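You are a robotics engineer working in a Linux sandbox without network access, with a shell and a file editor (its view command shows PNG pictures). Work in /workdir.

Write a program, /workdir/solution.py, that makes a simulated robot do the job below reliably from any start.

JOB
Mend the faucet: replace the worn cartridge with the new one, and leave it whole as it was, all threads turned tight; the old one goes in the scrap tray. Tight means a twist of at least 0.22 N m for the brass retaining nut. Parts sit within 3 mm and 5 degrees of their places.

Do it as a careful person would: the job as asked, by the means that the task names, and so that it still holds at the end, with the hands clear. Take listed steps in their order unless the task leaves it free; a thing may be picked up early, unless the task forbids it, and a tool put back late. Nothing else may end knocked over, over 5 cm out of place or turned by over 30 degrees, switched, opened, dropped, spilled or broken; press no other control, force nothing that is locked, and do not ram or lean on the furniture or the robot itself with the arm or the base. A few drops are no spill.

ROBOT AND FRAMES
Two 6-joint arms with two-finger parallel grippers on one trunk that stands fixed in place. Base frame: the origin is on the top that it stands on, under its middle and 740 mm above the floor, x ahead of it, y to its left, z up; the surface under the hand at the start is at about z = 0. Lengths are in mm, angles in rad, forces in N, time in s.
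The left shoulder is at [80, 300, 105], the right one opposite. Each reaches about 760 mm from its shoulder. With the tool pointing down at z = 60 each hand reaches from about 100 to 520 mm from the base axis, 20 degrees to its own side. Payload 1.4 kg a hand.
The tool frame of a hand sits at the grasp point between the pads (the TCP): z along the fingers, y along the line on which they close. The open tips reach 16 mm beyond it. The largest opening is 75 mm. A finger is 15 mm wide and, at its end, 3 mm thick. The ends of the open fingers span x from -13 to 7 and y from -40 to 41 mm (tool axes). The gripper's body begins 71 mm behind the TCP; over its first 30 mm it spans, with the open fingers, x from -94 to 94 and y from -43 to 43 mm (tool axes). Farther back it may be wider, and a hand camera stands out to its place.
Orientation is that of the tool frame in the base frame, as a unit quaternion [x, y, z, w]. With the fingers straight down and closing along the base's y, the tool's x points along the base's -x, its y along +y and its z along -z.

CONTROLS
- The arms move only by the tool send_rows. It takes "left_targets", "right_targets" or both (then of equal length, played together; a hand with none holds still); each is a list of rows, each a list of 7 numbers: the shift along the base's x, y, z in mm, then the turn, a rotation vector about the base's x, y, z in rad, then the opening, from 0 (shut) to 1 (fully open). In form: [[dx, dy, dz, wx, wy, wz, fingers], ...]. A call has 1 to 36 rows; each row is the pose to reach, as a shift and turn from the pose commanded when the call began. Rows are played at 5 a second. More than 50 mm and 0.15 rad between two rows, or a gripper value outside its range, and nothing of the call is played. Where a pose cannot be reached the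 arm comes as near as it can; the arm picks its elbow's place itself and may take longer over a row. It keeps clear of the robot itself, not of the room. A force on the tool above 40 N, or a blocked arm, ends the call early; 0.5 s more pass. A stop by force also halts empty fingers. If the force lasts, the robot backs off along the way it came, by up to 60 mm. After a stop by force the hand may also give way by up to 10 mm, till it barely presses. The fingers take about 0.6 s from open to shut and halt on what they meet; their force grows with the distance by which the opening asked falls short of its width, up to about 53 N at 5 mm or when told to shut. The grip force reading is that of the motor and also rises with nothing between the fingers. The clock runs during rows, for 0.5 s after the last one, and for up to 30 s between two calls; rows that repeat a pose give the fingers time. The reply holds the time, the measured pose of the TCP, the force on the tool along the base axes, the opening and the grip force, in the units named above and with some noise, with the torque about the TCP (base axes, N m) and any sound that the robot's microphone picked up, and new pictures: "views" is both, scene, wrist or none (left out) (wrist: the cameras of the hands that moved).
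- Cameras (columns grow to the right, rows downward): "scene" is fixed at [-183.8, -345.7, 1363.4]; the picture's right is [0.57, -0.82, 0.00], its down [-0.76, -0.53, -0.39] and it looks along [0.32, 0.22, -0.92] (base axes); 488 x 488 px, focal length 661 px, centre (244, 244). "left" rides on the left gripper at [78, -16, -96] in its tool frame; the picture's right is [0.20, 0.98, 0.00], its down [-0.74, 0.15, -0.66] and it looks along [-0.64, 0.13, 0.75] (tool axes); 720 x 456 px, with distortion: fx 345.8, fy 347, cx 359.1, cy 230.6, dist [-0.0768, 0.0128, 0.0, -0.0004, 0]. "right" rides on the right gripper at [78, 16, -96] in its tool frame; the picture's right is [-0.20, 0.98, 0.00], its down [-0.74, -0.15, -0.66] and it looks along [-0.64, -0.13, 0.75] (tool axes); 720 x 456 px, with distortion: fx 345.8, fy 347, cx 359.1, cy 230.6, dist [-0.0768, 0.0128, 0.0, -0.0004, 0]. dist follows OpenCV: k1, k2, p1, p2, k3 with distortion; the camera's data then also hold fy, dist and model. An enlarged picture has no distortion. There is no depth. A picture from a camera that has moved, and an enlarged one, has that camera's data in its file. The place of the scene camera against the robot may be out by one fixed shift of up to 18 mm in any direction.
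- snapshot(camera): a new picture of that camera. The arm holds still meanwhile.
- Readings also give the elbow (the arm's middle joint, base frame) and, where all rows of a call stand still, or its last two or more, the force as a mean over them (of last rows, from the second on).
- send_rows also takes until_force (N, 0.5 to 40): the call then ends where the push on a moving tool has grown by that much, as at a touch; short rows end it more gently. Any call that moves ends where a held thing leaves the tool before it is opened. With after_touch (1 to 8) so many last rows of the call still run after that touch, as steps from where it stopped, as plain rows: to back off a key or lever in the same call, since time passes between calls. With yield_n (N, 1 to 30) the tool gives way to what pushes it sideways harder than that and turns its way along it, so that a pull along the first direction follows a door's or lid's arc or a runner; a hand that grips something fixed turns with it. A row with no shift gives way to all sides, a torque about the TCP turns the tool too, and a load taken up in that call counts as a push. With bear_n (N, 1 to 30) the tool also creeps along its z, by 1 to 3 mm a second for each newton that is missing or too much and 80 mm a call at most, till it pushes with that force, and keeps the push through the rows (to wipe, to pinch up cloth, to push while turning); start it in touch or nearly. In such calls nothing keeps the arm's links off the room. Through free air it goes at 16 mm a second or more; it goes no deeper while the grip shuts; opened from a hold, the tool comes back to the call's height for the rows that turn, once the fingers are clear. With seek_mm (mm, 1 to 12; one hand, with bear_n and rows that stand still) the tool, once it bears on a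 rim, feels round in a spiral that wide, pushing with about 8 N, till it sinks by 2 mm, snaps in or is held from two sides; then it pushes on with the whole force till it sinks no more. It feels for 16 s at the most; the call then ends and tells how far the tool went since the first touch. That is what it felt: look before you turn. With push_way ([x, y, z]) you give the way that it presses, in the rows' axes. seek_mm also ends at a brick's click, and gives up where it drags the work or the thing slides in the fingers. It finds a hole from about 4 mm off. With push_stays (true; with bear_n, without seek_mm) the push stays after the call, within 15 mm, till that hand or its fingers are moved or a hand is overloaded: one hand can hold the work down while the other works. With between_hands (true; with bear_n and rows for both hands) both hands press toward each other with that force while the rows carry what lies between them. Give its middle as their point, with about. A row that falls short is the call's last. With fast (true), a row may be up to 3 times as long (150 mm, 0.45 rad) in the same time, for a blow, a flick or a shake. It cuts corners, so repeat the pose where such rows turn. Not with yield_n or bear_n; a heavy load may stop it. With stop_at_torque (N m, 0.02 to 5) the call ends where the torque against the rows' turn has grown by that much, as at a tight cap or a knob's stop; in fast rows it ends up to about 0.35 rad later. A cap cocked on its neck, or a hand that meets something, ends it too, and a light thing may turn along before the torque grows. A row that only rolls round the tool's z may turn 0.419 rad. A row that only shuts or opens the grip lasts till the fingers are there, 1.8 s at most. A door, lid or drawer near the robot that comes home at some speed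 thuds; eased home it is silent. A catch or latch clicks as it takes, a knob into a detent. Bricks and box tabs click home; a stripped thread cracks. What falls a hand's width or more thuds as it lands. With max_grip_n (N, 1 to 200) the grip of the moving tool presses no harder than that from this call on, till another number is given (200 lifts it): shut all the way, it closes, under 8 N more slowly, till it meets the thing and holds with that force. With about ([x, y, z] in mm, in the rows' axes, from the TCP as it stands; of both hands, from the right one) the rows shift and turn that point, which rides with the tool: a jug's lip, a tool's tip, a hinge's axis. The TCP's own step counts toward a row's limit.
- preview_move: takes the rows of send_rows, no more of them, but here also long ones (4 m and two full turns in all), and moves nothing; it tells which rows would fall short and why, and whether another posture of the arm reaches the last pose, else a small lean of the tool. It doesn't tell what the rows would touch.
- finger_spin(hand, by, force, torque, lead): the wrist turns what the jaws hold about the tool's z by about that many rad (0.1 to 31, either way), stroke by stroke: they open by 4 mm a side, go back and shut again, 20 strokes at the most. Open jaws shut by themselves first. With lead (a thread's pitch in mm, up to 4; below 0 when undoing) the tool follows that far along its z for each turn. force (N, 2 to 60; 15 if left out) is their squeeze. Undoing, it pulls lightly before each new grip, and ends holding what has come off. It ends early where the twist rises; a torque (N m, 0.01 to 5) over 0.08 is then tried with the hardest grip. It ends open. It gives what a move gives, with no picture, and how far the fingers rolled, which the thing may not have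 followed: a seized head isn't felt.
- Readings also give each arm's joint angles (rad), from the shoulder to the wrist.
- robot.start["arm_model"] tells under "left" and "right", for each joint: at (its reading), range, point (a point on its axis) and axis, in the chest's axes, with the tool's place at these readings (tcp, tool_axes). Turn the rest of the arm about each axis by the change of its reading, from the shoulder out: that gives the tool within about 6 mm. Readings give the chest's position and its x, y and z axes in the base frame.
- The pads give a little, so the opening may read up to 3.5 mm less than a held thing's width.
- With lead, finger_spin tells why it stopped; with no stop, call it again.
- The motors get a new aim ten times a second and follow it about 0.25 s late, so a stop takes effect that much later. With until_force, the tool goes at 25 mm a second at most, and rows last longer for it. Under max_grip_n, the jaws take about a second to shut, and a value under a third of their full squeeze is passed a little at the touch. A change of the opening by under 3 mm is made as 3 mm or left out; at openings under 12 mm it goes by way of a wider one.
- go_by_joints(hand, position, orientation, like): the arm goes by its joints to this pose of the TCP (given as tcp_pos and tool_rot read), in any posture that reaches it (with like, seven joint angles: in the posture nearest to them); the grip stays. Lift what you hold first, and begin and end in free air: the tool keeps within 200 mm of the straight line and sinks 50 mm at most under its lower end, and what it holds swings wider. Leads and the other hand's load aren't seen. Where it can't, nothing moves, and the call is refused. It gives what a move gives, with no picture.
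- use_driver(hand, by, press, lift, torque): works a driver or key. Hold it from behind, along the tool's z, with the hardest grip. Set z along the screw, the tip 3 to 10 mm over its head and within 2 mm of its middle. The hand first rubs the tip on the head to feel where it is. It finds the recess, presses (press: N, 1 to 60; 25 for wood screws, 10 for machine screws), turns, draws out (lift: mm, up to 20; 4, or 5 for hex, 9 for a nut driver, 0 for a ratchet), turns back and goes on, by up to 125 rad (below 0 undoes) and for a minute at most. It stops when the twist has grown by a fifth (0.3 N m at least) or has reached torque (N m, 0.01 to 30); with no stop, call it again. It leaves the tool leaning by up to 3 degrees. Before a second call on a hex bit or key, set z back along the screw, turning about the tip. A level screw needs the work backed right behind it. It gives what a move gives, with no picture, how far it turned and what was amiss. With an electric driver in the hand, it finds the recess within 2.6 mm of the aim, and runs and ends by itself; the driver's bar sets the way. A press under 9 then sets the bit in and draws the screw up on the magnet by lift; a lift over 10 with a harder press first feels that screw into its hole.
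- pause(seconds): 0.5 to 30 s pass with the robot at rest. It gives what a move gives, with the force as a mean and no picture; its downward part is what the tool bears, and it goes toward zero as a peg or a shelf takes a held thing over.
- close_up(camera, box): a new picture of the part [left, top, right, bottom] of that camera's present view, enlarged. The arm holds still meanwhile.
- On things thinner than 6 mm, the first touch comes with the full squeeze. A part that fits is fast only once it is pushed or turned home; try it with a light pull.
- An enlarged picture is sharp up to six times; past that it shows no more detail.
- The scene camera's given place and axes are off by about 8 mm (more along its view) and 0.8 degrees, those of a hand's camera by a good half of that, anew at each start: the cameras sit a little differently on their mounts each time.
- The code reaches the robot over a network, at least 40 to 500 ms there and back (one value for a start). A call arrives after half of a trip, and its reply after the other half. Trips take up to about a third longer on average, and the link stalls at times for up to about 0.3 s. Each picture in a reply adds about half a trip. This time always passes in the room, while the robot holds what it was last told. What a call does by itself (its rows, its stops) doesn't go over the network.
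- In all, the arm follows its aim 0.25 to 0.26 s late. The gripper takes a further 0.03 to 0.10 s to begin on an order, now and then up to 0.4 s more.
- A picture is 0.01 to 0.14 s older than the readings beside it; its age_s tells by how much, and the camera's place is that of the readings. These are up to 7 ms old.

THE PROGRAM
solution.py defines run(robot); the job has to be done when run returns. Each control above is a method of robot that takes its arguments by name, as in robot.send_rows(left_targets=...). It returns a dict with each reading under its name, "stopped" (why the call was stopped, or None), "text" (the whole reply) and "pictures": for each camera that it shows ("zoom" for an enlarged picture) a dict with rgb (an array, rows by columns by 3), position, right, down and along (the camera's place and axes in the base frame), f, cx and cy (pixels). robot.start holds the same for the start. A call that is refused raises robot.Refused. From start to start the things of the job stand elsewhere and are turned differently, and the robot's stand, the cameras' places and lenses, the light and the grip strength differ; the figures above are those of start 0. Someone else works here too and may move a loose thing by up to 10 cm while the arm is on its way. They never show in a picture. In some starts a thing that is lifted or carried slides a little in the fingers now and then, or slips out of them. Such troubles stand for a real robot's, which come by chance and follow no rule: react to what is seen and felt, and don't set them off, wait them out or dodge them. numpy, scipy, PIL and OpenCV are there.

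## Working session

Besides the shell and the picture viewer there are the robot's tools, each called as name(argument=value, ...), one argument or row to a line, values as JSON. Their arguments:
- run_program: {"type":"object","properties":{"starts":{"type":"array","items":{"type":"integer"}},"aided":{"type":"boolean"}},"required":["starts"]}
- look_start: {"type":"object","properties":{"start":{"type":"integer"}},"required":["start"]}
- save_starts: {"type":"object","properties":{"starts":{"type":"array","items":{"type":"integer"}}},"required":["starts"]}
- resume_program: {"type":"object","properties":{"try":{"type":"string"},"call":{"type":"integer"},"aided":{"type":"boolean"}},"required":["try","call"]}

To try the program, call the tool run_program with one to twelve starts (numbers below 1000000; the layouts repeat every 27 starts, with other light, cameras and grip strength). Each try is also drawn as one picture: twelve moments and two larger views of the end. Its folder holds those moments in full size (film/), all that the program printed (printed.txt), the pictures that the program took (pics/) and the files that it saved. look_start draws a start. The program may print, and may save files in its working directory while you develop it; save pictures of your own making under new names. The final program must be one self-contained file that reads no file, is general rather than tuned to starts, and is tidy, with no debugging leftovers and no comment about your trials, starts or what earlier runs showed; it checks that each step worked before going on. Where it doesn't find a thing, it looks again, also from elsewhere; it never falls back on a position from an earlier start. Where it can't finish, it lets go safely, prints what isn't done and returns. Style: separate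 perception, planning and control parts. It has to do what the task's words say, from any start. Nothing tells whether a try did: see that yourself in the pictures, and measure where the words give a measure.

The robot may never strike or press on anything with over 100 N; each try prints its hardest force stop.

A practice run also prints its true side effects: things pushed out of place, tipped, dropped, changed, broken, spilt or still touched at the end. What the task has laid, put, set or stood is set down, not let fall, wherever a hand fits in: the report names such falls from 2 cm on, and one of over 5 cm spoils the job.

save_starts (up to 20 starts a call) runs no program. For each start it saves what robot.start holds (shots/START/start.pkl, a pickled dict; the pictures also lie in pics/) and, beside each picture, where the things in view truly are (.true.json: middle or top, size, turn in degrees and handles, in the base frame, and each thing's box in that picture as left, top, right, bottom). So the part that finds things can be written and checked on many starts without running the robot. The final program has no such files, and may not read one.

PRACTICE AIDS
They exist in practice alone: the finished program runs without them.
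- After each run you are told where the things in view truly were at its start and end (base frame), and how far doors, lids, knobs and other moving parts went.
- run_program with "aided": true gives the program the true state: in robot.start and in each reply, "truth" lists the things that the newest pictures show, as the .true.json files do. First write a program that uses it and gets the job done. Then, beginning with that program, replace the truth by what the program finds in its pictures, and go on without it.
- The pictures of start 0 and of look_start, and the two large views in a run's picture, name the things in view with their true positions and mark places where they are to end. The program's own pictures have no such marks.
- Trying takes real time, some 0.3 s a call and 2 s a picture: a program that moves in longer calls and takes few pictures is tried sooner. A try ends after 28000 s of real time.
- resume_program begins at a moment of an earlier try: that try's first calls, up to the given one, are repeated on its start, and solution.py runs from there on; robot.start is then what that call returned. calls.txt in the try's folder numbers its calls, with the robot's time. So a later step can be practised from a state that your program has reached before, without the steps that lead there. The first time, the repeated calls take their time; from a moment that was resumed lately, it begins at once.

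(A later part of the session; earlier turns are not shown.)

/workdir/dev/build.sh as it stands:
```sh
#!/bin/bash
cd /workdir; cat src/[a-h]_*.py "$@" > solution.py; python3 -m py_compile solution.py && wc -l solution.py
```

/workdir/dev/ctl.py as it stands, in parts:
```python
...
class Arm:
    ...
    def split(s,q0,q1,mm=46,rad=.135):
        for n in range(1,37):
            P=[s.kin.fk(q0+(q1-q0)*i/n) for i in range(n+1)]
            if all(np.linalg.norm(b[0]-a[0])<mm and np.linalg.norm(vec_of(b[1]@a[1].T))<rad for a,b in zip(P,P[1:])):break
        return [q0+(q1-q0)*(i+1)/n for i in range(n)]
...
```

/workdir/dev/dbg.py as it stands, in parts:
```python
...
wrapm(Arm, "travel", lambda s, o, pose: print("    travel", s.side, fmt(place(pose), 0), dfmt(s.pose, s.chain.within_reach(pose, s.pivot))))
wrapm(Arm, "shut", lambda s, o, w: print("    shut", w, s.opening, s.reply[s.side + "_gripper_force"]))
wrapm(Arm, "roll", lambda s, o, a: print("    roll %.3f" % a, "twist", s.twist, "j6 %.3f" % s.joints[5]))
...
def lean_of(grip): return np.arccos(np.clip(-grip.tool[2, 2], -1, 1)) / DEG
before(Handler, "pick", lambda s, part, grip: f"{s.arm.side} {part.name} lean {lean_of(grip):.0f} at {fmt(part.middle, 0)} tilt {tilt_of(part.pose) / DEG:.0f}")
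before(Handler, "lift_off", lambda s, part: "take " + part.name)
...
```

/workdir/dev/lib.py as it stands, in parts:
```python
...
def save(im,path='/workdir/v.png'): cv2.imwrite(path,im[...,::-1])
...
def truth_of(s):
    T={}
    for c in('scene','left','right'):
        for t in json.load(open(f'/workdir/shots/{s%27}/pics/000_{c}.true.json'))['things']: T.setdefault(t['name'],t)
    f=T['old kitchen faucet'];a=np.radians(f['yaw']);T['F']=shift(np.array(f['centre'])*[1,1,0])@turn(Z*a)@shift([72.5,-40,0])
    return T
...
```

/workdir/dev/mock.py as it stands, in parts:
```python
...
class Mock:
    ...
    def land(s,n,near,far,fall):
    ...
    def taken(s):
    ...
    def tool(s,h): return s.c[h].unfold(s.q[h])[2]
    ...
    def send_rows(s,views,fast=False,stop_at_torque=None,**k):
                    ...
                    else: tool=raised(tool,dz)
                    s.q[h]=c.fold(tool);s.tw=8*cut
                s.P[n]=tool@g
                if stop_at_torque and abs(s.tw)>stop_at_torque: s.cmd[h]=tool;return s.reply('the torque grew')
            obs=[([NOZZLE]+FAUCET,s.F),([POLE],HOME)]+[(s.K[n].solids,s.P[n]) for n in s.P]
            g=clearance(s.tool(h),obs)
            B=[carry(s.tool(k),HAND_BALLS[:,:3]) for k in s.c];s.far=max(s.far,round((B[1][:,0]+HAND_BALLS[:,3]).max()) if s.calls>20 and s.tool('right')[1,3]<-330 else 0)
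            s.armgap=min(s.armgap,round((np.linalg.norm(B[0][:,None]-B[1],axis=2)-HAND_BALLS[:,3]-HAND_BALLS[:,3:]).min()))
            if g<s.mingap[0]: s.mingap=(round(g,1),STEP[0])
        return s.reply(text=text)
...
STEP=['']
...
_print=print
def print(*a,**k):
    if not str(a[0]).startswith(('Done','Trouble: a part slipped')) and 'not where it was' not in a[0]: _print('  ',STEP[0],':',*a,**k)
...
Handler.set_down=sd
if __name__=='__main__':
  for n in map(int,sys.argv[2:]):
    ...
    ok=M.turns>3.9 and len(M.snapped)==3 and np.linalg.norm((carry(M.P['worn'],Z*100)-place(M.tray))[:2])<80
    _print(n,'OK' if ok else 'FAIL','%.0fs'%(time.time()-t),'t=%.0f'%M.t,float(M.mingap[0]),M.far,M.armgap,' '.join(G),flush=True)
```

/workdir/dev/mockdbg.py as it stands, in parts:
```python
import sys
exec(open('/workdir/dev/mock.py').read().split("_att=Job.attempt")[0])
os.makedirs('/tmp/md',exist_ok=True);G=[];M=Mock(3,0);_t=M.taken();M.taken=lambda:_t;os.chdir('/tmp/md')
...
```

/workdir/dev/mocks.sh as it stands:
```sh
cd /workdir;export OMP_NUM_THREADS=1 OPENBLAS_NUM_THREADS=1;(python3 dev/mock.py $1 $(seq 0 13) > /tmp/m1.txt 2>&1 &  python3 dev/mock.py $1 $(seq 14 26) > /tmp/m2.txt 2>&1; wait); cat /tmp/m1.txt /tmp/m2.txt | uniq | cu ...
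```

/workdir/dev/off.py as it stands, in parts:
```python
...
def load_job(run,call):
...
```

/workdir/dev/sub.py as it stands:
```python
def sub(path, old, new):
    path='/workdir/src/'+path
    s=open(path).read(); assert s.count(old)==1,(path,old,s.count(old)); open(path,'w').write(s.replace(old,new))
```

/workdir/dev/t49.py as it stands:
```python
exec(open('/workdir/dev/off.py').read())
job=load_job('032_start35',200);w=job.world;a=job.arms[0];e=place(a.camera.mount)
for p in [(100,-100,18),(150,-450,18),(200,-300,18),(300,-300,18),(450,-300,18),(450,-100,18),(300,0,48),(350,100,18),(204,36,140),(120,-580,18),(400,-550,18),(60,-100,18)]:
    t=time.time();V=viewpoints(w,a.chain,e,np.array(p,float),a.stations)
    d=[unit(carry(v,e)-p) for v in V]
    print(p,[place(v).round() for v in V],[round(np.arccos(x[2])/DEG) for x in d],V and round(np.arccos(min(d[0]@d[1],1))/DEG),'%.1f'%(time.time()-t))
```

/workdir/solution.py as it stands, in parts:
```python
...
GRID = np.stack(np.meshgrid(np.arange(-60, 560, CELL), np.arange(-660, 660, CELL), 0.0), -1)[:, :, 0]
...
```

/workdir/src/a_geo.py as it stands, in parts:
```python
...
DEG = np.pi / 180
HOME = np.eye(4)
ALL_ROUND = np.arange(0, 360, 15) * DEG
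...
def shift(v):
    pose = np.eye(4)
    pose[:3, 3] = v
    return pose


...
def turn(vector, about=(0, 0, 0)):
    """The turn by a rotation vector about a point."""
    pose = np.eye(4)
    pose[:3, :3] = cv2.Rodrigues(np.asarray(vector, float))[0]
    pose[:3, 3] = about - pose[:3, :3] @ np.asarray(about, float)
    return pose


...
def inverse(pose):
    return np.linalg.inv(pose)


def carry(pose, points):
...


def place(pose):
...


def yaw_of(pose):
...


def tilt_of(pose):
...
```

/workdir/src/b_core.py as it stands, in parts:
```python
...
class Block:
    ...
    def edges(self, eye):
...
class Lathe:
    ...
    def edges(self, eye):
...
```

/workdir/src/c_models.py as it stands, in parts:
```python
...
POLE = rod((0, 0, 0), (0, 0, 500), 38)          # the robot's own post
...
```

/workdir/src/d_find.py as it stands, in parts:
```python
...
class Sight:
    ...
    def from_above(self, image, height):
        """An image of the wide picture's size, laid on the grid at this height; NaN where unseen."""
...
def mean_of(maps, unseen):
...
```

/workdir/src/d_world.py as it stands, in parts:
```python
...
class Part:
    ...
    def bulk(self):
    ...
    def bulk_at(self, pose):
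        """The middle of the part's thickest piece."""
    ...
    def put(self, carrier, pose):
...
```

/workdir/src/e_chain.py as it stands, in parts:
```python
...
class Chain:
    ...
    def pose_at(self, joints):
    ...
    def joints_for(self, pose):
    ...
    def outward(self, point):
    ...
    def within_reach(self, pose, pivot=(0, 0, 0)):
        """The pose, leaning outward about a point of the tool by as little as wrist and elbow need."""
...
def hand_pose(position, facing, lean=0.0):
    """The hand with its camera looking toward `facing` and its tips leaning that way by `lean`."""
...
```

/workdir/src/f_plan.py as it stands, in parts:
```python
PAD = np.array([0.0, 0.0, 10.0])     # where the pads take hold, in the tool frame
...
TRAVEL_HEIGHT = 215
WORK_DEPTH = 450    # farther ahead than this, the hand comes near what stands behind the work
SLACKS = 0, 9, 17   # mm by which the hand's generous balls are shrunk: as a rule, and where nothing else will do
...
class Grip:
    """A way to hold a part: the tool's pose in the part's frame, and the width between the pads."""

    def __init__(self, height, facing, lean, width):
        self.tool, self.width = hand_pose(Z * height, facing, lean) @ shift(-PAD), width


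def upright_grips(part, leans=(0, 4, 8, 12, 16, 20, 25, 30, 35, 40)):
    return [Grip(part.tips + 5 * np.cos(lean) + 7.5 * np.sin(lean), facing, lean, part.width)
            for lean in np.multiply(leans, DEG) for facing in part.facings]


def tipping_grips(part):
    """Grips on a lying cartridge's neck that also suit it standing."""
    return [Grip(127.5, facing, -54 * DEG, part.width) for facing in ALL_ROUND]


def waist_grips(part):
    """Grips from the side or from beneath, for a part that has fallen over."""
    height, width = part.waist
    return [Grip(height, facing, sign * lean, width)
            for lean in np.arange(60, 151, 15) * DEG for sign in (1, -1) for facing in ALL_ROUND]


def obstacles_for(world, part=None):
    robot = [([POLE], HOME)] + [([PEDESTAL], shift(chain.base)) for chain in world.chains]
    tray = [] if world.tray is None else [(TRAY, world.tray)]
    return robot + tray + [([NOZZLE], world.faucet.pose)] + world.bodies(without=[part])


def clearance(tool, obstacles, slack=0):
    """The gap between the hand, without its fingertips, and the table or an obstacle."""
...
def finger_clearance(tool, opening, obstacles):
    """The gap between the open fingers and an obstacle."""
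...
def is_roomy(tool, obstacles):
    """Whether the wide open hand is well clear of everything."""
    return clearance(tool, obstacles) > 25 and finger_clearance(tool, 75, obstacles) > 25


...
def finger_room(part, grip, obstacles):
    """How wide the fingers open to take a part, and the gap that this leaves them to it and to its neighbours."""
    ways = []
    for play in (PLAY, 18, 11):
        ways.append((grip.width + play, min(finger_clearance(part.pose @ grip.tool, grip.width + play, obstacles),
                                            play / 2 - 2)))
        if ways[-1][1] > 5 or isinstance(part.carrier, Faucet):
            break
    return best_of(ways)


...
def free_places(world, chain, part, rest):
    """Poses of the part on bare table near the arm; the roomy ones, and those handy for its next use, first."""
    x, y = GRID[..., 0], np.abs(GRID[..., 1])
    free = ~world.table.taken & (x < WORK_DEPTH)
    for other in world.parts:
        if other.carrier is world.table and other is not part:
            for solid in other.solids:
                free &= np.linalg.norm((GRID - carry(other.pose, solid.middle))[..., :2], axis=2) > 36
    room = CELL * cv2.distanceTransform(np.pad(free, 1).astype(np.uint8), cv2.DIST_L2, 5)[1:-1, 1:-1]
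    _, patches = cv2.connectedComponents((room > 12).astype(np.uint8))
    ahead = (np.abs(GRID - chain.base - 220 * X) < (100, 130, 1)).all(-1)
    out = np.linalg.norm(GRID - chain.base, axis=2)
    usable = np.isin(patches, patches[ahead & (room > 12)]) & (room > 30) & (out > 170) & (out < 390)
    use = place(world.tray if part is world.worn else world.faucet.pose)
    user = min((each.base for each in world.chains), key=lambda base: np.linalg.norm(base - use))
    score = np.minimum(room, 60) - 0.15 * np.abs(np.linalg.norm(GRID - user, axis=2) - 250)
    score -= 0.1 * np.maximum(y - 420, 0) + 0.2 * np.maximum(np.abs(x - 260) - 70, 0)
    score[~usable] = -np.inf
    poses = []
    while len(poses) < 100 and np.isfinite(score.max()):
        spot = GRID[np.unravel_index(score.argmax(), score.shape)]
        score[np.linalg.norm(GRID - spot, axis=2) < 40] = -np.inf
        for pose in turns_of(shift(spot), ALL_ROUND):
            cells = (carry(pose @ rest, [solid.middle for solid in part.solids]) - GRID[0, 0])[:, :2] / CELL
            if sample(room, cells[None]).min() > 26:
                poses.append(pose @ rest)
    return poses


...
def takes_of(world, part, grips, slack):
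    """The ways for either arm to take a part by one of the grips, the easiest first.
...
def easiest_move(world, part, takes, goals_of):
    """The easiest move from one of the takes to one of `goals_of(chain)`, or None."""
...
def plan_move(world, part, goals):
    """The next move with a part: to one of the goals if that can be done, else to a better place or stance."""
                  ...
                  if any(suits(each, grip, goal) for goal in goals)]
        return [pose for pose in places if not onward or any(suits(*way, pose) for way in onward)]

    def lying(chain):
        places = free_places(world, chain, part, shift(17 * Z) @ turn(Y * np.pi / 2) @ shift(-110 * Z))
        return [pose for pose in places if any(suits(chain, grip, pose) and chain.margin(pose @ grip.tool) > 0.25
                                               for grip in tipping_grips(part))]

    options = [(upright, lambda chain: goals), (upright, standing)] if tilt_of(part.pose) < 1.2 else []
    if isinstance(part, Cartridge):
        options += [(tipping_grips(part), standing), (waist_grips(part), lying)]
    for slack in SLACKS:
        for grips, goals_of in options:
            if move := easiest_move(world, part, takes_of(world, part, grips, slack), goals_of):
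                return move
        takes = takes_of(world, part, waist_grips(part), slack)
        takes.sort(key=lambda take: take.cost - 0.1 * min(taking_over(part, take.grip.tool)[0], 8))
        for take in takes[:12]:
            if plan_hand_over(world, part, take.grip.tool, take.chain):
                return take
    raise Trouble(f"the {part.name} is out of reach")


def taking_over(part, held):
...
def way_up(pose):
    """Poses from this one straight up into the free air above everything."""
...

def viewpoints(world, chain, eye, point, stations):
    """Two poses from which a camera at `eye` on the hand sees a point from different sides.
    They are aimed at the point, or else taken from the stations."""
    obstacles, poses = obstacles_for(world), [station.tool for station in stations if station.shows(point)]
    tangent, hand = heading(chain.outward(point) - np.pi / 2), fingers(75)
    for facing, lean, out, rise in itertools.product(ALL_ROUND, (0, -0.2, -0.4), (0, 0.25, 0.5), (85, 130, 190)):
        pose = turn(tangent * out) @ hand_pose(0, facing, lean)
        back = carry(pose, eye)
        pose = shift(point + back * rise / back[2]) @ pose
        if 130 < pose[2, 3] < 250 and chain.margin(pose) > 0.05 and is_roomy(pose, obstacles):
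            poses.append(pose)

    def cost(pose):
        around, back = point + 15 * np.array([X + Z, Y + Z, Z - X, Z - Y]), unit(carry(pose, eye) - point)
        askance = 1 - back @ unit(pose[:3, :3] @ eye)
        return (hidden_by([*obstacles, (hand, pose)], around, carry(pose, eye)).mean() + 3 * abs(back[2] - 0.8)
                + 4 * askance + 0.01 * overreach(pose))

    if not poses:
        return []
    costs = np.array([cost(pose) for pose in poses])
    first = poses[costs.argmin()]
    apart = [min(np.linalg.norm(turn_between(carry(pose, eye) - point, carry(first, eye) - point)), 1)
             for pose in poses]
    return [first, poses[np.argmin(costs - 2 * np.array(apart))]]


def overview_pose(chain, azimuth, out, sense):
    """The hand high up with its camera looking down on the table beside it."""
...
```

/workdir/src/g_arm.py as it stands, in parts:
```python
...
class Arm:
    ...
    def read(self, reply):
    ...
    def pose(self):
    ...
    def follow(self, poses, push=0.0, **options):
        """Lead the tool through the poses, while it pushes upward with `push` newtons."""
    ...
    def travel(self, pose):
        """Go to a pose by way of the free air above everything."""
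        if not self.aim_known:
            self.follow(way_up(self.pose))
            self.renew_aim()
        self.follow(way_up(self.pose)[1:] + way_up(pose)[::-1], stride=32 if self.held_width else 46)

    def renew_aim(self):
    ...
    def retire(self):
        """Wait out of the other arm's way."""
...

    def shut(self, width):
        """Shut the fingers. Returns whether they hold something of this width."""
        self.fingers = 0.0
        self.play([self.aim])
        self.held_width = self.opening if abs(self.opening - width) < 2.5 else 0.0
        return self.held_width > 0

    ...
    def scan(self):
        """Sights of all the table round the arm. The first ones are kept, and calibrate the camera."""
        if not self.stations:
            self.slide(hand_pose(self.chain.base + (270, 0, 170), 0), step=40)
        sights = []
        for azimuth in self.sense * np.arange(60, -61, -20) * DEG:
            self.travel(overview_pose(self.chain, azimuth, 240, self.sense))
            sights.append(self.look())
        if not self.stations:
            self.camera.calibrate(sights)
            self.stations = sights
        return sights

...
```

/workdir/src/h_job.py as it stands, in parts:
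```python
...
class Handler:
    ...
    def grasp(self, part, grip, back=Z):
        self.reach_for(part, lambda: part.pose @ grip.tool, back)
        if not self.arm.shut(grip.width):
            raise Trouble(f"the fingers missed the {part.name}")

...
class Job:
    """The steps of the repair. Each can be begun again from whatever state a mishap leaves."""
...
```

```bash
cd /workdir; cat > dev/t51.py <<'EOF'
# how often is a fallen part out of reach?
import sys
exec(open('/workdir/dev/mock.py').read().split("if __name__")[0])
out=[];R={}
for n in range(int(sys.argv[1]),27,2):
  for name in sys.argv[3:]:
    M=Mock(n,5);G=[];job=Job(M);w=job.world;w.faucet.pose=w.faucet.steady=M.F;w.table.taken=M.taken();w.tray=M.tray
    order=['lever','dome','nut','new'];part=getattr(w,name)
    for k in order[:order.index(name)+1]: getattr(w,k).put(None,HOME)
    if name=='new': w.worn.put(None,HOME)
    for k in M.P: M.P[k]=shift([900,0,0])
    for i in range(int(sys.argv[2])):
        M.land(name,place(M.F),110,True);part.put(w.table,M.P[name]);key=name+str(round(tilt_of(part.pose)/DEG/90)*90);R.setdefault(key,[0,0,0]);R[key][1]+=1;t=time.time()
        try: m=plan_move(w,part,[]);R[key][2]+=getattr(m.grip,'crude',0)
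        except Trouble: R[key][0]+=1;f=inverse(M.F)@part.pose;out.append(f"{n}:{key}{part.bulk.round()} r={np.hypot(*part.bulk_at(f)[:2]):.0f} {time.time()-t:.0f}s")
_print(sorted(R.items()),*out[:14],sep='\n')
EOF
export OMP_NUM_THREADS=1; time (python3 dev/t51.py 0 5 lever dome nut > /tmp/a.txt & python3 dev/t51.py 1 5 lever dome nut > /tmp/b.txt; wait); cat /tmp/a.txt /tmp/b.txt
```

```text
[('dome0', [0, 16, 0]), ('dome180', [0, 28, 0]), ('dome90', [6, 26, 0]), ('lever0', [0, 10, 0]), ('lever180', [0, 21, 0]), ('lever90', [11, 39, 0]), ('nut0', [0, 16, 0]), ('nut180', [0, 28, 0]), ('nut90', [5, 26, 0])]
0:lever90[ 232. -238.   18.] r=90 2s
2:lever90[146. -64.  18.] r=89 1s
4:lever90[ 213. -208.   18.] r=98 0s
4:dome90[ 202. -193.   25.] r=82 0s
6:lever90[115.  33.  18.] r=104 0s
6:dome90[115.  33.  25.] r=104 0s
6:nut90[115.  33.  19.] r=104 0s
10:lever90[ 237. -226.   18.] r=100 1s
12:lever90[136. -47.  18.] r=94 1s
18:lever90[129. 161.  18.] r=103 0s
18:lever90[112. 148.  18.] r=92 0s
18:lever90[113. -35.  18.] r=95 1s
18:dome90[111. 137.  25.] r=81 0s
18:nut90[111. 137.  19.] r=81 0s
[('dome0', [0, 22, 0]), ('dome180', [0, 21, 0]), ('dome90', [4, 22, 0]), ('lever0', [0, 15, 0]), ('lever180', [0, 14, 0]), ('lever90', [11, 36, 0]), ('nut0', [0, 22, 0]), ('nut180', [0, 21, 0]), ('nut90', [4, 22, 0])]
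1:lever90[144. 188.  18.] r=113 1s
1:dome90[121. 175.  25.] r=103 0s
1:nut90[121. 175.  19.] r=103 0s
3:lever90[ 209. -183.   18.] r=74 0s
3:dome90[ 208. -185.   25.] r=75 0s
3:nut90[ 208. -185.   19.] r=75 0s
5:dome90[148. -20.  25.] r=91 0s
5:nut90[148. -20.  19.] r=91 0s
7:lever90[ 210. -259.   18.] r=75 0s
9:lever90[ 122. -177.   18.] r=83 0s
9:lever90[ 137. -100.   18.] r=122 2s
13:lever90[111. -50.  18.] r=125 1s
15:lever90[147. -24.  18.] r=101 0s
15:lever90[ 201. -145.   18.] r=107 1s
real	2m10.539s
user	4m6.104s
sys	0m0.726s
```

```bash
cd /workdir; python3 - <<'EOF'
exec(open('/workdir/dev/sub.py').read())
sub('f_plan.py','''    """A way to hold a part: the tool's pose in the part's frame, and the width between the pads."""

    def __init__(self, height, facing, lean, width):
        self.tool, self.width = hand_pose(Z * height, facing, lean) @ shift(-PAD), width
''','''    """A way to hold a part: the pads' pose in the part's frame, the width between them,
    and by how much that may turn out otherwise."""

    def __init__(self, pads, width, leeway=2.5):
        self.tool, self.width, self.leeway = pads @ shift(-PAD), width, leeway
''')
sub('f_plan.py',"[Grip(part.tips + 5 * np.cos(lean) + 7.5 * np.sin(lean), facing, lean, part.width)","[Grip(hand_pose(Z * (part.tips + 5 * np.cos(lean) + 7.5 * np.sin(lean)), facing, lean), part.width)")
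sub('f_plan.py',"[Grip(127.5, facing, -54 * DEG, part.width) for","[Grip(hand_pose(Z * 127.5, facing, -54 * DEG), part.width) for")
sub('f_plan.py',"[Grip(height, facing, sign * lean, width)","[Grip(hand_pose(Z * height, facing, sign * lean), width)")
sub('f_plan.py','''def obstacles_for(''','''def rough_grips(part):
    """Grips from above on a part's bulk, however it lies. They serve to shift it to a roomier place."""
    points, grips = np.vstack([solid.edges(1000 * X)[:, :3] for solid in part.solids]), []
    for facing, lean in itertools.product(ALL_ROUND, (0, 0.25, 0.5)):
        pads = inverse(part.pose) @ hand_pose(part.bulk, facing, lean)
        x, y, _ = np.abs(carry(inverse(pads), points)).T
        if (width := 2 * y[x < 14].max()) < 56:
            grips.append(Grip(pads, width, width - 12))
    return grips


def obstacles_for(''')
sub('f_plan.py','''    options = [(upright, lambda''','''    def as_it_is(chain):
        return free_places(world, chain, part, shift(22 * Z - part.bulk) @ part.pose)

    options = [(upright, lambda''')
sub('f_plan.py','''                return take
    raise''','''                return take
        if slack and (move := easiest_move(world, part, takes_of(world, part, rough_grips(part), slack), as_it_is)):
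            return move
    raise''')
sub('f_plan.py','''        ways.append((grip.width + play, min(finger_clearance(part.pose @ grip.tool, grip.width + play, obstacles),
                                            play / 2 - 2)))
''','''        opening = min(grip.width + play, 75)
        ways.append((opening, min(finger_clearance(part.pose @ grip.tool, opening, obstacles), play / 2 - 2)))
''')
sub('g_arm.py','''    def shut(self, width):''','''    def shut(self, width, leeway=2.5):''')
sub('g_arm.py',"abs(self.opening - width) < 2.5","abs(self.opening - width) < leeway")
sub('h_job.py',"self.arm.shut(grip.width):","self.arm.shut(grip.width, grip.leeway):")
EOF
sed -i "s/getattr(m.grip,'crude',0)/m.grip.leeway>3/" dev/t51.py
export OMP_NUM_THREADS=1; time (python3 dev/t51.py 0 5 lever nut new > /tmp/a.txt & python3 dev/t51.py 1 5 lever nut new > /tmp/b.txt; wait); cat /tmp/a.txt /tmp/b.txt
```

```text
[('lever0', [0, 10, 0]), ('lever180', [0, 21, 0]), ('lever90', [0, 39, np.int64(12)]), ('new90', [0, 70, np.int64(11)]), ('nut0', [0, 16, 0]), ('nut180', [0, 28, 0]), ('nut90', [0, 26, np.int64(7)])]
[('lever0', [0, 15, 0]), ('lever180', [0, 14, 0]), ('lever90', [0, 36, np.int64(14)]), ('new90', [0, 65, np.int64(15)]), ('nut0', [0, 22, 0]), ('nut180', [0, 21, 0]), ('nut90', [0, 22, np.int64(6)])]
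real	1m57.688s
user	3m37.631s
sys	0m0.726s
```

```bash
cd /workdir; python3 - <<'EOF'
exec(open('/workdir/dev/sub.py').read())
sub('f_plan.py',"hand_pose(part.bulk, facing, lean)","hand_pose(carry(part.pose, Z * part.waist[0]), facing, lean)")
sub('f_plan.py',"Grips from above on a part's bulk, however it lies.","Grips from above on a part's waist, however it lies.")
EOF
time bash dev/mocks.sh 3 400 > /tmp/mock.out; grep -c OK /tmp/mock.out; grep -v " OK " /tmp/mock.out | cut -c1-250 | head -20; grep " OK " /tmp/mock.out | cut -d' ' -f1,5-7 | tr '\n' ';'; grep -o "N*O*VP\[[^]]*\][0-9.]*" /tmp/m?.txt | head -5
```

```text
27
   put the new cartridge in : Trouble: the new cartridge is not to be seen on the faucet.
   put the new cartridge in : Trouble: the new cartridge is not to be seen on the faucet.
   put the new cartridge in : Trouble: the new cartridge is not to be seen on the faucet.
   put the dome on :    nut gripped off flats 0.5233895751770415
   put the new cartridge in : Trouble: the new cartridge is not to be seen on the faucet.
   put the new cartridge in : Trouble: the new cartridge is not to be seen on the faucet.
0 -2.0 461 36;1 18.8 404 9;2 -19.7 411 159;3 8.4 405 148;4 21.7 433 142;5 -7.8 405 227;6 -3.1 439 139;7 6.2 406 47;8 -48.0 405 191;9 12.1 500 1;10 16.4 452 110;11 -3.2 446 201;12 13.9 436 36;13 9.3 417 76;14 5.9 406 47;15 17.4 483 206;16 -2.0 432 143;17 9.1 460 36;18 -27.1 421 75;19 2.2 404 37;20 21.8 423 95;21 7.4 410 235;22 5.7 460 36;23 -36.0 446 70;24 2.2 470 108;25 -2.7 420 -1;26 -0.2 426 80;
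real	3m28.159s
user	6m43.848s
sys	0m4.148s
```

```bash
cd /workdir; python3 - <<'EOF'
s=open('dev/mock.py').read()
s=s.replace("if g<s.mingap[0]: s.mingap=(round(g,1),STEP[0])","if g<s.mingap[0]: s.mingap=(round(g,1),len(G),h[0],min((clearance(s.tool(h),[o]),k) for k,o in zip(['table','faucet','pole',*s.P],[([],HOME),*obs]))[1],s.held[h] and s.held[h][0],place(s.tool(h)).round())")
s=s.replace("float(M.mingap[0]),M.far","float(M.mingap[0]),M.far").replace("' '.join(G),flush=True)","' '.join(G),*([M.mingap[1:],G[M.mingap[1]-2:M.mingap[1]+1]] if M.mingap[0]<-5 else []),flush=True)")
open('dev/mock.py','w').write(s)
EOF
export OMP_NUM_THREADS=1; (python3 dev/mock.py 3 8 23 > /tmp/a.txt & python3 dev/mock.py 3 18 2 5 > /tmp/b.txt; wait); cat /tmp/a.txt /tmp/b.txt | grep OK | sed 's/\(^[0-9]* OK [^ ]* [^ ]* [^ ]*\).*\(([0-9]*, .[lr].*\)/\1 \2/'
```

```text
8 OK 11s t=743 -48.0 (5, 'l', 'pole', None, array([ 76., -25., 230.])) ['(324,492)', '<nut@175,-35,0>', 'lw8']
23 OK 18s t=1049 -36.0 (21, 'l', 'pole', None, array([107., -44., 198.])) ['rn4', '<new90@146,35,0>', 'ln90']
18 OK 15s t=1071 -27.1 (21, 'l', 'pole', None, array([128., -43., 222.])) ['(76,-128)', 'rn12', 'ld4']
2 OK 12s t=755 -19.7 (16, 'r', 'pole', None, array([147.,  -6., 209.])) ['rd8', '<dome@263,-83,0>', 'ld12']
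5 OK 17s t=841 -7.8 (10, 'r', 'pole', None, array([160., -11., 208.])) ['rn8', '<new90@281,-79,0>', 'rn54']
```

```bash
cd /workdir; python3 - <<'EOF'
exec(open('/workdir/dev/sub.py').read())
sub('f_plan.py','''    """Whether the wide open hand is well clear of everything."""
    return clearance(tool, obstacles) > 25 and finger_clearance(tool, 75, obstacles) > 25
''','''    """Whether the wide open hand is well clear of everything, and can swing round beside the robot's post."""
    return (np.hypot(*place(tool)[:2]) > 190 and clearance(tool, obstacles) > 25
            and finger_clearance(tool, 75, obstacles) > 25)
''')
EOF
python3 dev/t49.py | head -3
export OMP_NUM_THREADS=1; (python3 dev/mock.py 3 8 23 > /tmp/a.txt & python3 dev/mock.py 3 18 2 5 > /tmp/b.txt; wait); cat /tmp/a.txt /tmp/b.txt | grep "OK\|FAIL" | sed 's/\(^[0-9]* OK [^ ]* [^ ]* [^ ]*\).*\(([0-9]*, .[lr].*\)/\1 \2/' | cut -c1-130; cat dev/mockdbg.py; bash dev/build.sh dev/dbg.py; python3 -m pyflakes solution.py 2>&1 | head
```

```text
(100, -100, 18) [array([ 171., -153.,  148.]), array([ 174., -120.,  148.])] [34, 31] 12 0.1
(150, -450, 18) [array([ 201., -382.,  148.]), array([  83., -489.,  148.])] [33, 31] 62 0.1
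(200, -300, 18) [array([ 223., -186.,  148.]), array([ 237., -272.,  148.])] [42, 20] 29 0.1
8 OK 12s t=748 10.0 405 200 ll12 (223,486) ld4 (324,492) <nut@175,-35,0> lw8 (316,354) rn12 <nut@134,-50,0> ln8 <nut@137,-44,0> ln
23 OK 18s t=1052 5.5 446 70 rl16 (222,-493) rd4 (328,-236) (352,-452) lw12 (354,206) <new@192,-439,0> rn4 <new90@180,-432,0> rn90 
18 OK 16s t=1071 -27.1 (21, 'l', 'pole', None, array([128., -43., 222.])) ['(76,-128)', 'rn12', 'ld4']
2 OK 13s t=758 17.6 411 158 rl12 (306,-331) rd8 (276,-428) (204,-492) lw8 (267,437) <new@355,-218,0> rn8 rn8 <nut90@256,-495,0> rn
5 OK 17s t=842 7.5 405 227 rl12 (302,-350) rd8 (240,-140) (216,-232) lw12 (346,484) <new@366,-263,0> rn8 <new90@281,-79,0> rn54 <n
import sys
exec(open('/workdir/dev/mock.py').read().split("_att=Job.attempt")[0])
os.makedirs('/tmp/md',exist_ok=True);G=[];M=Mock(3,0);_t=M.taken();M.taken=lambda:_t;os.chdir('/tmp/md')
_sr=Mock.send_rows
def sr(s,**k):
    h=[x for x in k if 'targets' in x][0][:-8];held=s.held[h];r=_sr(s,**k)
    if held and not s.held[h] and s.tool(h)[2,3]>140 and not all(s.open[x]<60 for x in s.c) and np.linalg.norm(place(inverse(s.F)@s.P[held[0]]))>12 and not any(s.held.values()): s.land(held[0],place(s.tool(h)),40,True)
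    return r
Mock.send_rows=sr
_sn=Mock.snapshot;Mock.snapshot=lambda s,camera:dict(_sn(s,camera),text='')
Mock.close_up=lambda s,camera,box:dict(pictures=dict(zoom=s.snapshot(camera)['pictures'][camera]),text='')
exec(open('/workdir/dev/dbg.py').read());CFG['share']=1
run(M)
2197 solution.py
python3.13: No module named pyflakes
```

```bash
cd /workdir; grep "^18" /tmp/b.txt; python3 - <<'EOF'
exec(open('/workdir/dev/lib.py').read())
print(place(truth_of(18)['F']), yaw_of(truth_of(18)['F'])/DEG)
EOF
```

```text
18 OK 16s t=1071 -27.1 421 75 rl16 (265,-98) ld4 (276,420) <dome180@318,185,0> ld150 <dome90@327,171,0> ld120 rd0H (168,-136) (276,420) lw4 (334,329) rn12 <nut@353,442,0> ln4 <nut180@313,452,0> ln150 rn0H (76,-128) rn12 ld4 rl16 (21, 'l', 'pole', None, array([128., -43., 222.])) ['(76,-128)', 'rn12', 'ld4']
[131.48  58.46   0.  ] -141.0
```

```bash
cd /workdir; python3 - <<'EOF'
exec(open('/workdir/dev/sub.py').read())
sub('f_plan.py','''def viewpoints(''','''def detour(chain, *ends):
    """Poses that lead round the robot's post, if the direct way between two poses comes close to it."""
    way = np.linspace(*(chain.joints_for(chain.within_reach(end)) for end in ends), 12)
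    if min(clearance(chain.pose_at(joints), [([POLE], HOME)]) for joints in way) > 10:
        return []
    outer = np.sign(chain.base[1])
    return [turn(Z * outer * max(-outer * chain.outward(place(end)) - 0.8, 0), chain.base) @ end for end in ends]


def viewpoints(''')
sub('g_arm.py',"""        self.follow(way_up(self.pose)[1:] + way_up(pose)[::-1], stride=32 if self.held_width else 46)
""","""        up, down = way_up(self.pose), way_up(pose)[::-1]
        self.follow(up[1:] + detour(self.chain, up[-1], down[0]) + down, stride=32 if self.held_width else 46)
""")
sub('f_plan.py',"& (room > 30) & (out > 170) & (out < 390)","& (room > 30) & (out > 170) & (out < 390)\n    usable &= np.hypot(x, y) > 210")
EOF
time bash dev/mocks.sh 3 600 > /tmp/mock.out; grep -c OK /tmp/mock.out; grep -v " OK " /tmp/mock.out | grep -v "seen on the faucet" | cut -c1-250 | head -20; grep " OK " /tmp/mock.out | cut -d' ' -f1,5-7 | tr '\n' ';'; grep -o "([0-9]*, '[lr].*" /tmp/mock.out
```

```text
26
   put the new cartridge in : Trouble: the new cartridge is not to be found.
   put the new cartridge in : Stopped: the new cartridge is not to be found. Not done: put the new cartridge in, screw the nut on tight, put the dome on, put the lever on, see the worn cartridge in the tray.
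7 FAIL 16s t=909 8.6 412 94 rn54 (204,-504) rl12 (281,-562) rd4 (128,-564) <nut180@138,-176,0> rn150 ln0H (176,128) lw30 (287,254) <new@113,-478,0>
   put the dome on :    nut gripped off flats 0.5233895751770415
0 -2.0 461 36;1 8.6 403 178;2 17.6 411 158;3 8.4 405 148;4 21.7 433 142;5 4.6 405 117;6 -3.0 439 98;8 10.0 405 200;9 9.0 500 1;10 16.4 452 110;11 -3.2 446 201;12 13.9 436 36;13 9.3 418 76;14 7.4 406 60;15 17.4 483 206;16 -2.0 432 143;17 9.1 460 36;18 7.9 421 75;19 8.6 404 13;20 21.8 423 95;21 7.4 410 238;22 16.3 451 25;23 5.5 446 70;24 2.2 470 108;25 -2.7 420 -1;26 5.9 426 82;
real	3m38.357s
user	7m7.036s
sys	0m4.357s
```

```bash
cd /workdir; cat > dev/t52.py <<'EOF'
exec(open('/workdir/dev/off.py').read())
job=load_job('032_start35',200);w=job.world
cnt=sum(np.isfinite(s.from_above(np.ones((456,720)),18)).astype(int) for a in job.arms for s in a.stations)
rgb=np.dstack([mean_of([s.from_above(s.pictures[0].rgb[...,k],0) for a in job.arms for s in a.stations],0) for k in range(3)]).astype(np.uint8)
im=np.array([[255,0,0],[255,160,0],[255,255,0],[0,200,0]],np.uint8)[np.minimum(cnt,3)]
for m in(im,rgb):
    m[np.isin(GRID[...,0],(0,100,200,300,400,500))|(GRID[...,1]%100==0)]//=2
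f=lambda m:cv2.resize(np.ascontiguousarray(m.transpose(1,0,2)[::-1,::-1]),None,fx=3,fy=3,interpolation=cv2.INTER_NEAREST)
save(np.vstack([f(im),f(rgb)]))
EOF
rm -f v.png; python3 dev/t52.py
```

```text
(no output)
```

View /workdir/v.png

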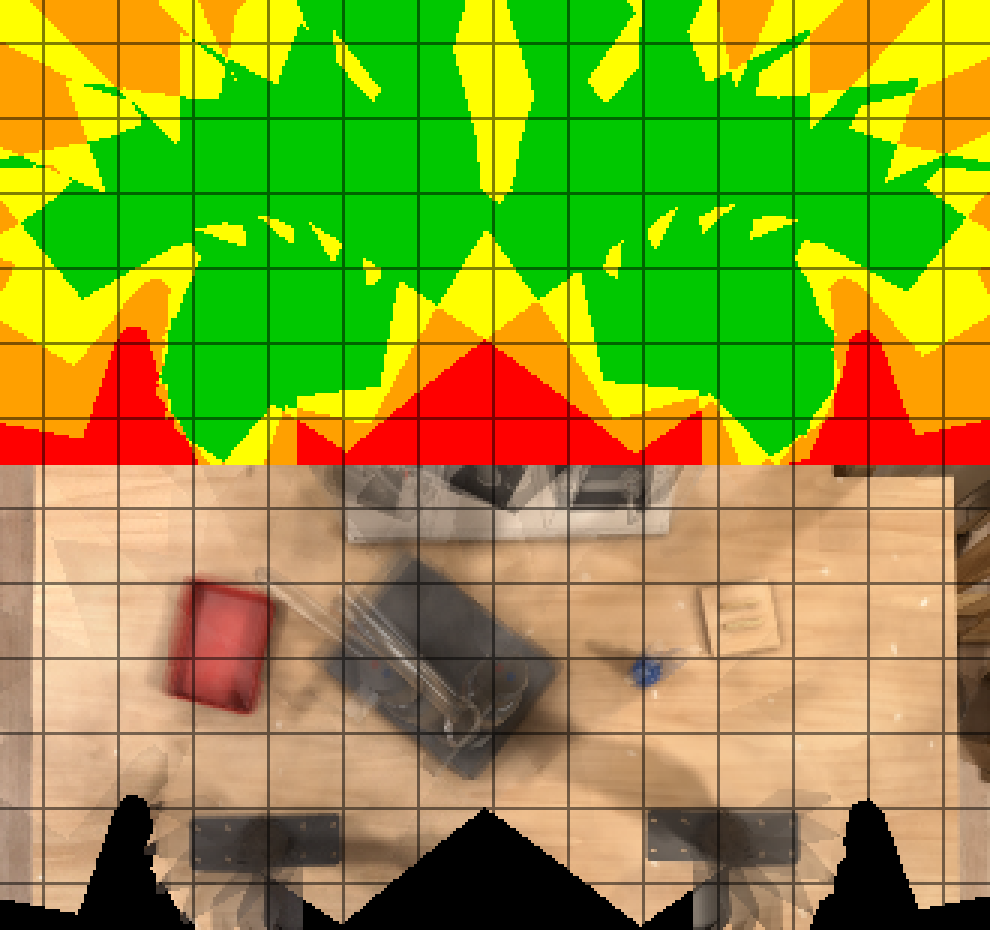

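```bash
cd /workdir; python3 - <<'EOF'
exec(open('/workdir/dev/sub.py').read())
sub('g_arm.py','''        for azimuth in self.sense * np.arange(60, -61, -20) * DEG:
            self.travel(overview_pose(self.chain, azimuth, 240, self.sense))
''','''        for azimuth, sense in self.sense * np.array([*((each, 1) for each in range(80, -61, -20)), (-55, -1)]):
            self.travel(overview_pose(self.chain, azimuth * DEG, 240, sense))
''')
EOF
cat > dev/t52.py <<'EOF'
exec(open('/workdir/dev/mock.py').read().split("if __name__")[0])
M=Mock(3,0);G=[];job=Job(M);w=job.world
for a in job.arms: a.scan();a.retire()
_print(M.mingap,M.armgap,[round(clearance(s.tool,[([POLE],HOME)])) for s in job.arms[0].stations])
cnt=sum(np.isfinite(s.from_above(np.ones((456,720)),18)).astype(int) for a in job.arms for s in a.stations)
im=np.array([[255,0,0],[255,160,0],[255,255,0],[0,200,0]],np.uint8)[np.minimum(cnt,3)]
im[np.isin(GRID[...,0],(0,100,200,300,400,500))|(GRID[...,1]%100==0)]//=2
save(cv2.resize(np.ascontiguousarray(im.transpose(1,0,2)[::-1,::-1]),None,fx=2,fy=2,interpolation=cv2.INTER_NEAREST))
EOF
rm -f v.png; python3 dev/t52.py
```

```text
(np.float64(65.8), 0, 'r', 'lever', None, array([ 158., -126.,  198.])) 322 [236, 236, 236, 236, 236, 226, 160, 90, 66]
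```

View /workdir/v.png

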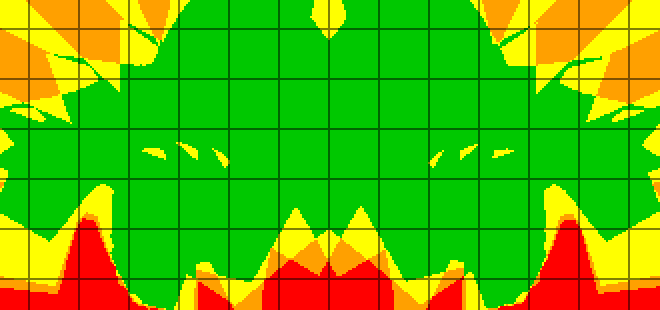

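```bash
cd /workdir; python3 - <<'EOF'
exec(open('/workdir/dev/sub.py').read())
sub('g_arm.py','''        for azimuth, sense in self.sense * np.array([*((each, 1) for each in range(80, -61, -20)), (-55, -1)]):
''','''        for azimuth, sense in self.sense * np.array(STATIONS):
''')
s=open('src/f_plan.py').read();i=s.index('def detour(');j=s.index('def viewpoints(')
s=s[:i]+'''def way_across(chain, *ends):
    """Poses to pass between two poses in the free air, so that the hand neither sinks nor meets the robot's post."""
    def way(*poses):
        joints = [chain.joints_for(chain.within_reach(pose)) for pose in poses]
        return [chain.pose_at(each) for each in np.linspace(*joints, 8)]

    outer, corners = np.sign(chain.base[1]), []
    if min(clearance(pose, [([POLE], HOME)]) for pose in way(*ends)) < 10:
        corners = [turn(Z * max(-outer * chain.outward(place(end)) - 0.8, 0) * outer, chain.base) @ end for end in ends]
    low = [way_up(pose)[-1] for pose in way(*corners or ends)[1:-1] if pose[2, 3] < TRAVEL_HEIGHT - 6]
    return corners[:1] + low + corners[1:]


'''+s[j:]
open('src/f_plan.py','w').write(s)
sub('g_arm.py',"detour(self.chain","way_across(self.chain")
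sub('f_plan.py','''WORK_DEPTH = 450 ''','''STATIONS = [(60, -1), *((azimuth, 1) for azimuth in range(60, -61, -20)), (-55, -1)]   # and which way each faces
WORK_DEPTH = 450 ''')
EOF
rm -f v.png; python3 dev/t52.py
```

```text
(np.float64(66.5), 0, 'r', 'pole', None, array([ 197., -106.,  226.])) 322 [237, 237, 237, 237, 237, 226, 160, 90, 67]
```

View /workdir/v.png

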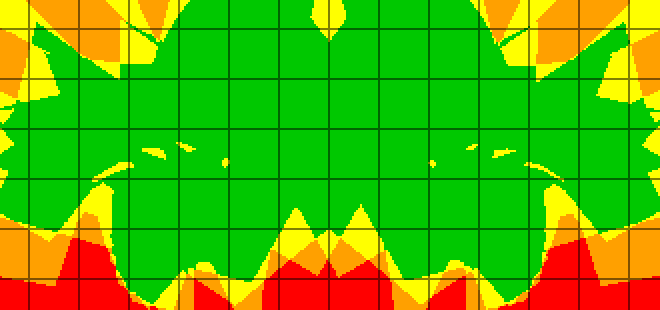

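```bash
cd /workdir; export OMP_NUM_THREADS=1; (python3 dev/mock.py 3 7 18 > /tmp/a.txt & python3 dev/mockdbg.py > /tmp/b.txt 2>&1; wait); grep "OK\|FAIL" /tmp/a.txt | cut -c1-60; tail -3 /tmp/b.txt; grep -a -A8 Traceback /tmp/md/log.txt | head -20; bash dev/build.sh dev/dbg.py
```

```text
7 OK 17s t=992 7.6 412 94 rn54 (204,-504) rl12 (281,-562) rd
18 OK 15s t=1109 7.9 421 75 rl16 (265,-98) ld4 (276,420) <do
0/10 troubles 0 tests 0 t=140 real 2
72 t=140 Traceback (most recent call last):
  File "<string>", line 120, in run
  File "/workdir/src/h_job.py", line 537, in run
    job.attempt(steps[0][1])
    ~~~~~~~~~~~^^^^^^^^^^^^^
  File "<string>", line 118, in attempt
  File "/workdir/src/h_job.py", line 512, in attempt
    return step()
  File "<string>", line 117, in logged
2213 solution.py
```

```bash
cd /workdir; tail -12 /tmp/md/log.txt | cut -c1-200
```

```text
           ~~~~~~~~~^^^^^^^^^^^^^^^^^
  File "<string>", line 56, in g
  File "<string>", line 143, in pick
  File "/workdir/src/h_job.py", line 117, in pick
    self.grasp(part, grip)
    ~~~~~~~~~~^^^^^^^^^^^^
  File "/workdir/src/h_job.py", line 98, in grasp
    if not self.arm.shut(grip.width, grip.leeway):
           ~~~~~~~~~~~~~^^^^^^^^^^^^^^^^^^^^^^^^^
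  File "<string>", line 26, in g
TypeError: <lambda>() takes 3 positional arguments but 4 were given
```

```bash
cd /workdir; sed -i 's/wrapm(Arm, "shut", lambda s, o, w:/wrapm(Arm, "shut", lambda s, o, w, leeway=2.5:/' dev/dbg.py; sed -i 's/lean {lean_of(grip):.0f} at/lean {lean_of(grip):.0f}{" ROUGH" * bool(grip.leeway > 3)} at/' dev/dbg.py; python3 dev/mockdbg.py 2>&1 | tail -3;  grep -a -A18 Traceback /tmp/md/log.txt | tail; grep -a "identify\|TESTDROP\|Trouble" /tmp/md/log.txt | cut -c1-120; bash dev/build.sh dev/dbg.py
```

```text
10/10 troubles 1 tests 1 t=791 real 12
65 t=128     identify [61, 64] [379 -234 17] 0.80 [395 -224 17] tilt 90 
220 t=432   TESTDROP worn cartridge  [336 250 132]
222 t=435 Trouble: a part was let slip.
232 t=456     identify [228, 231] [339 250 97] 0.80 [339 250 116] tilt 0 
2213 solution.py
```

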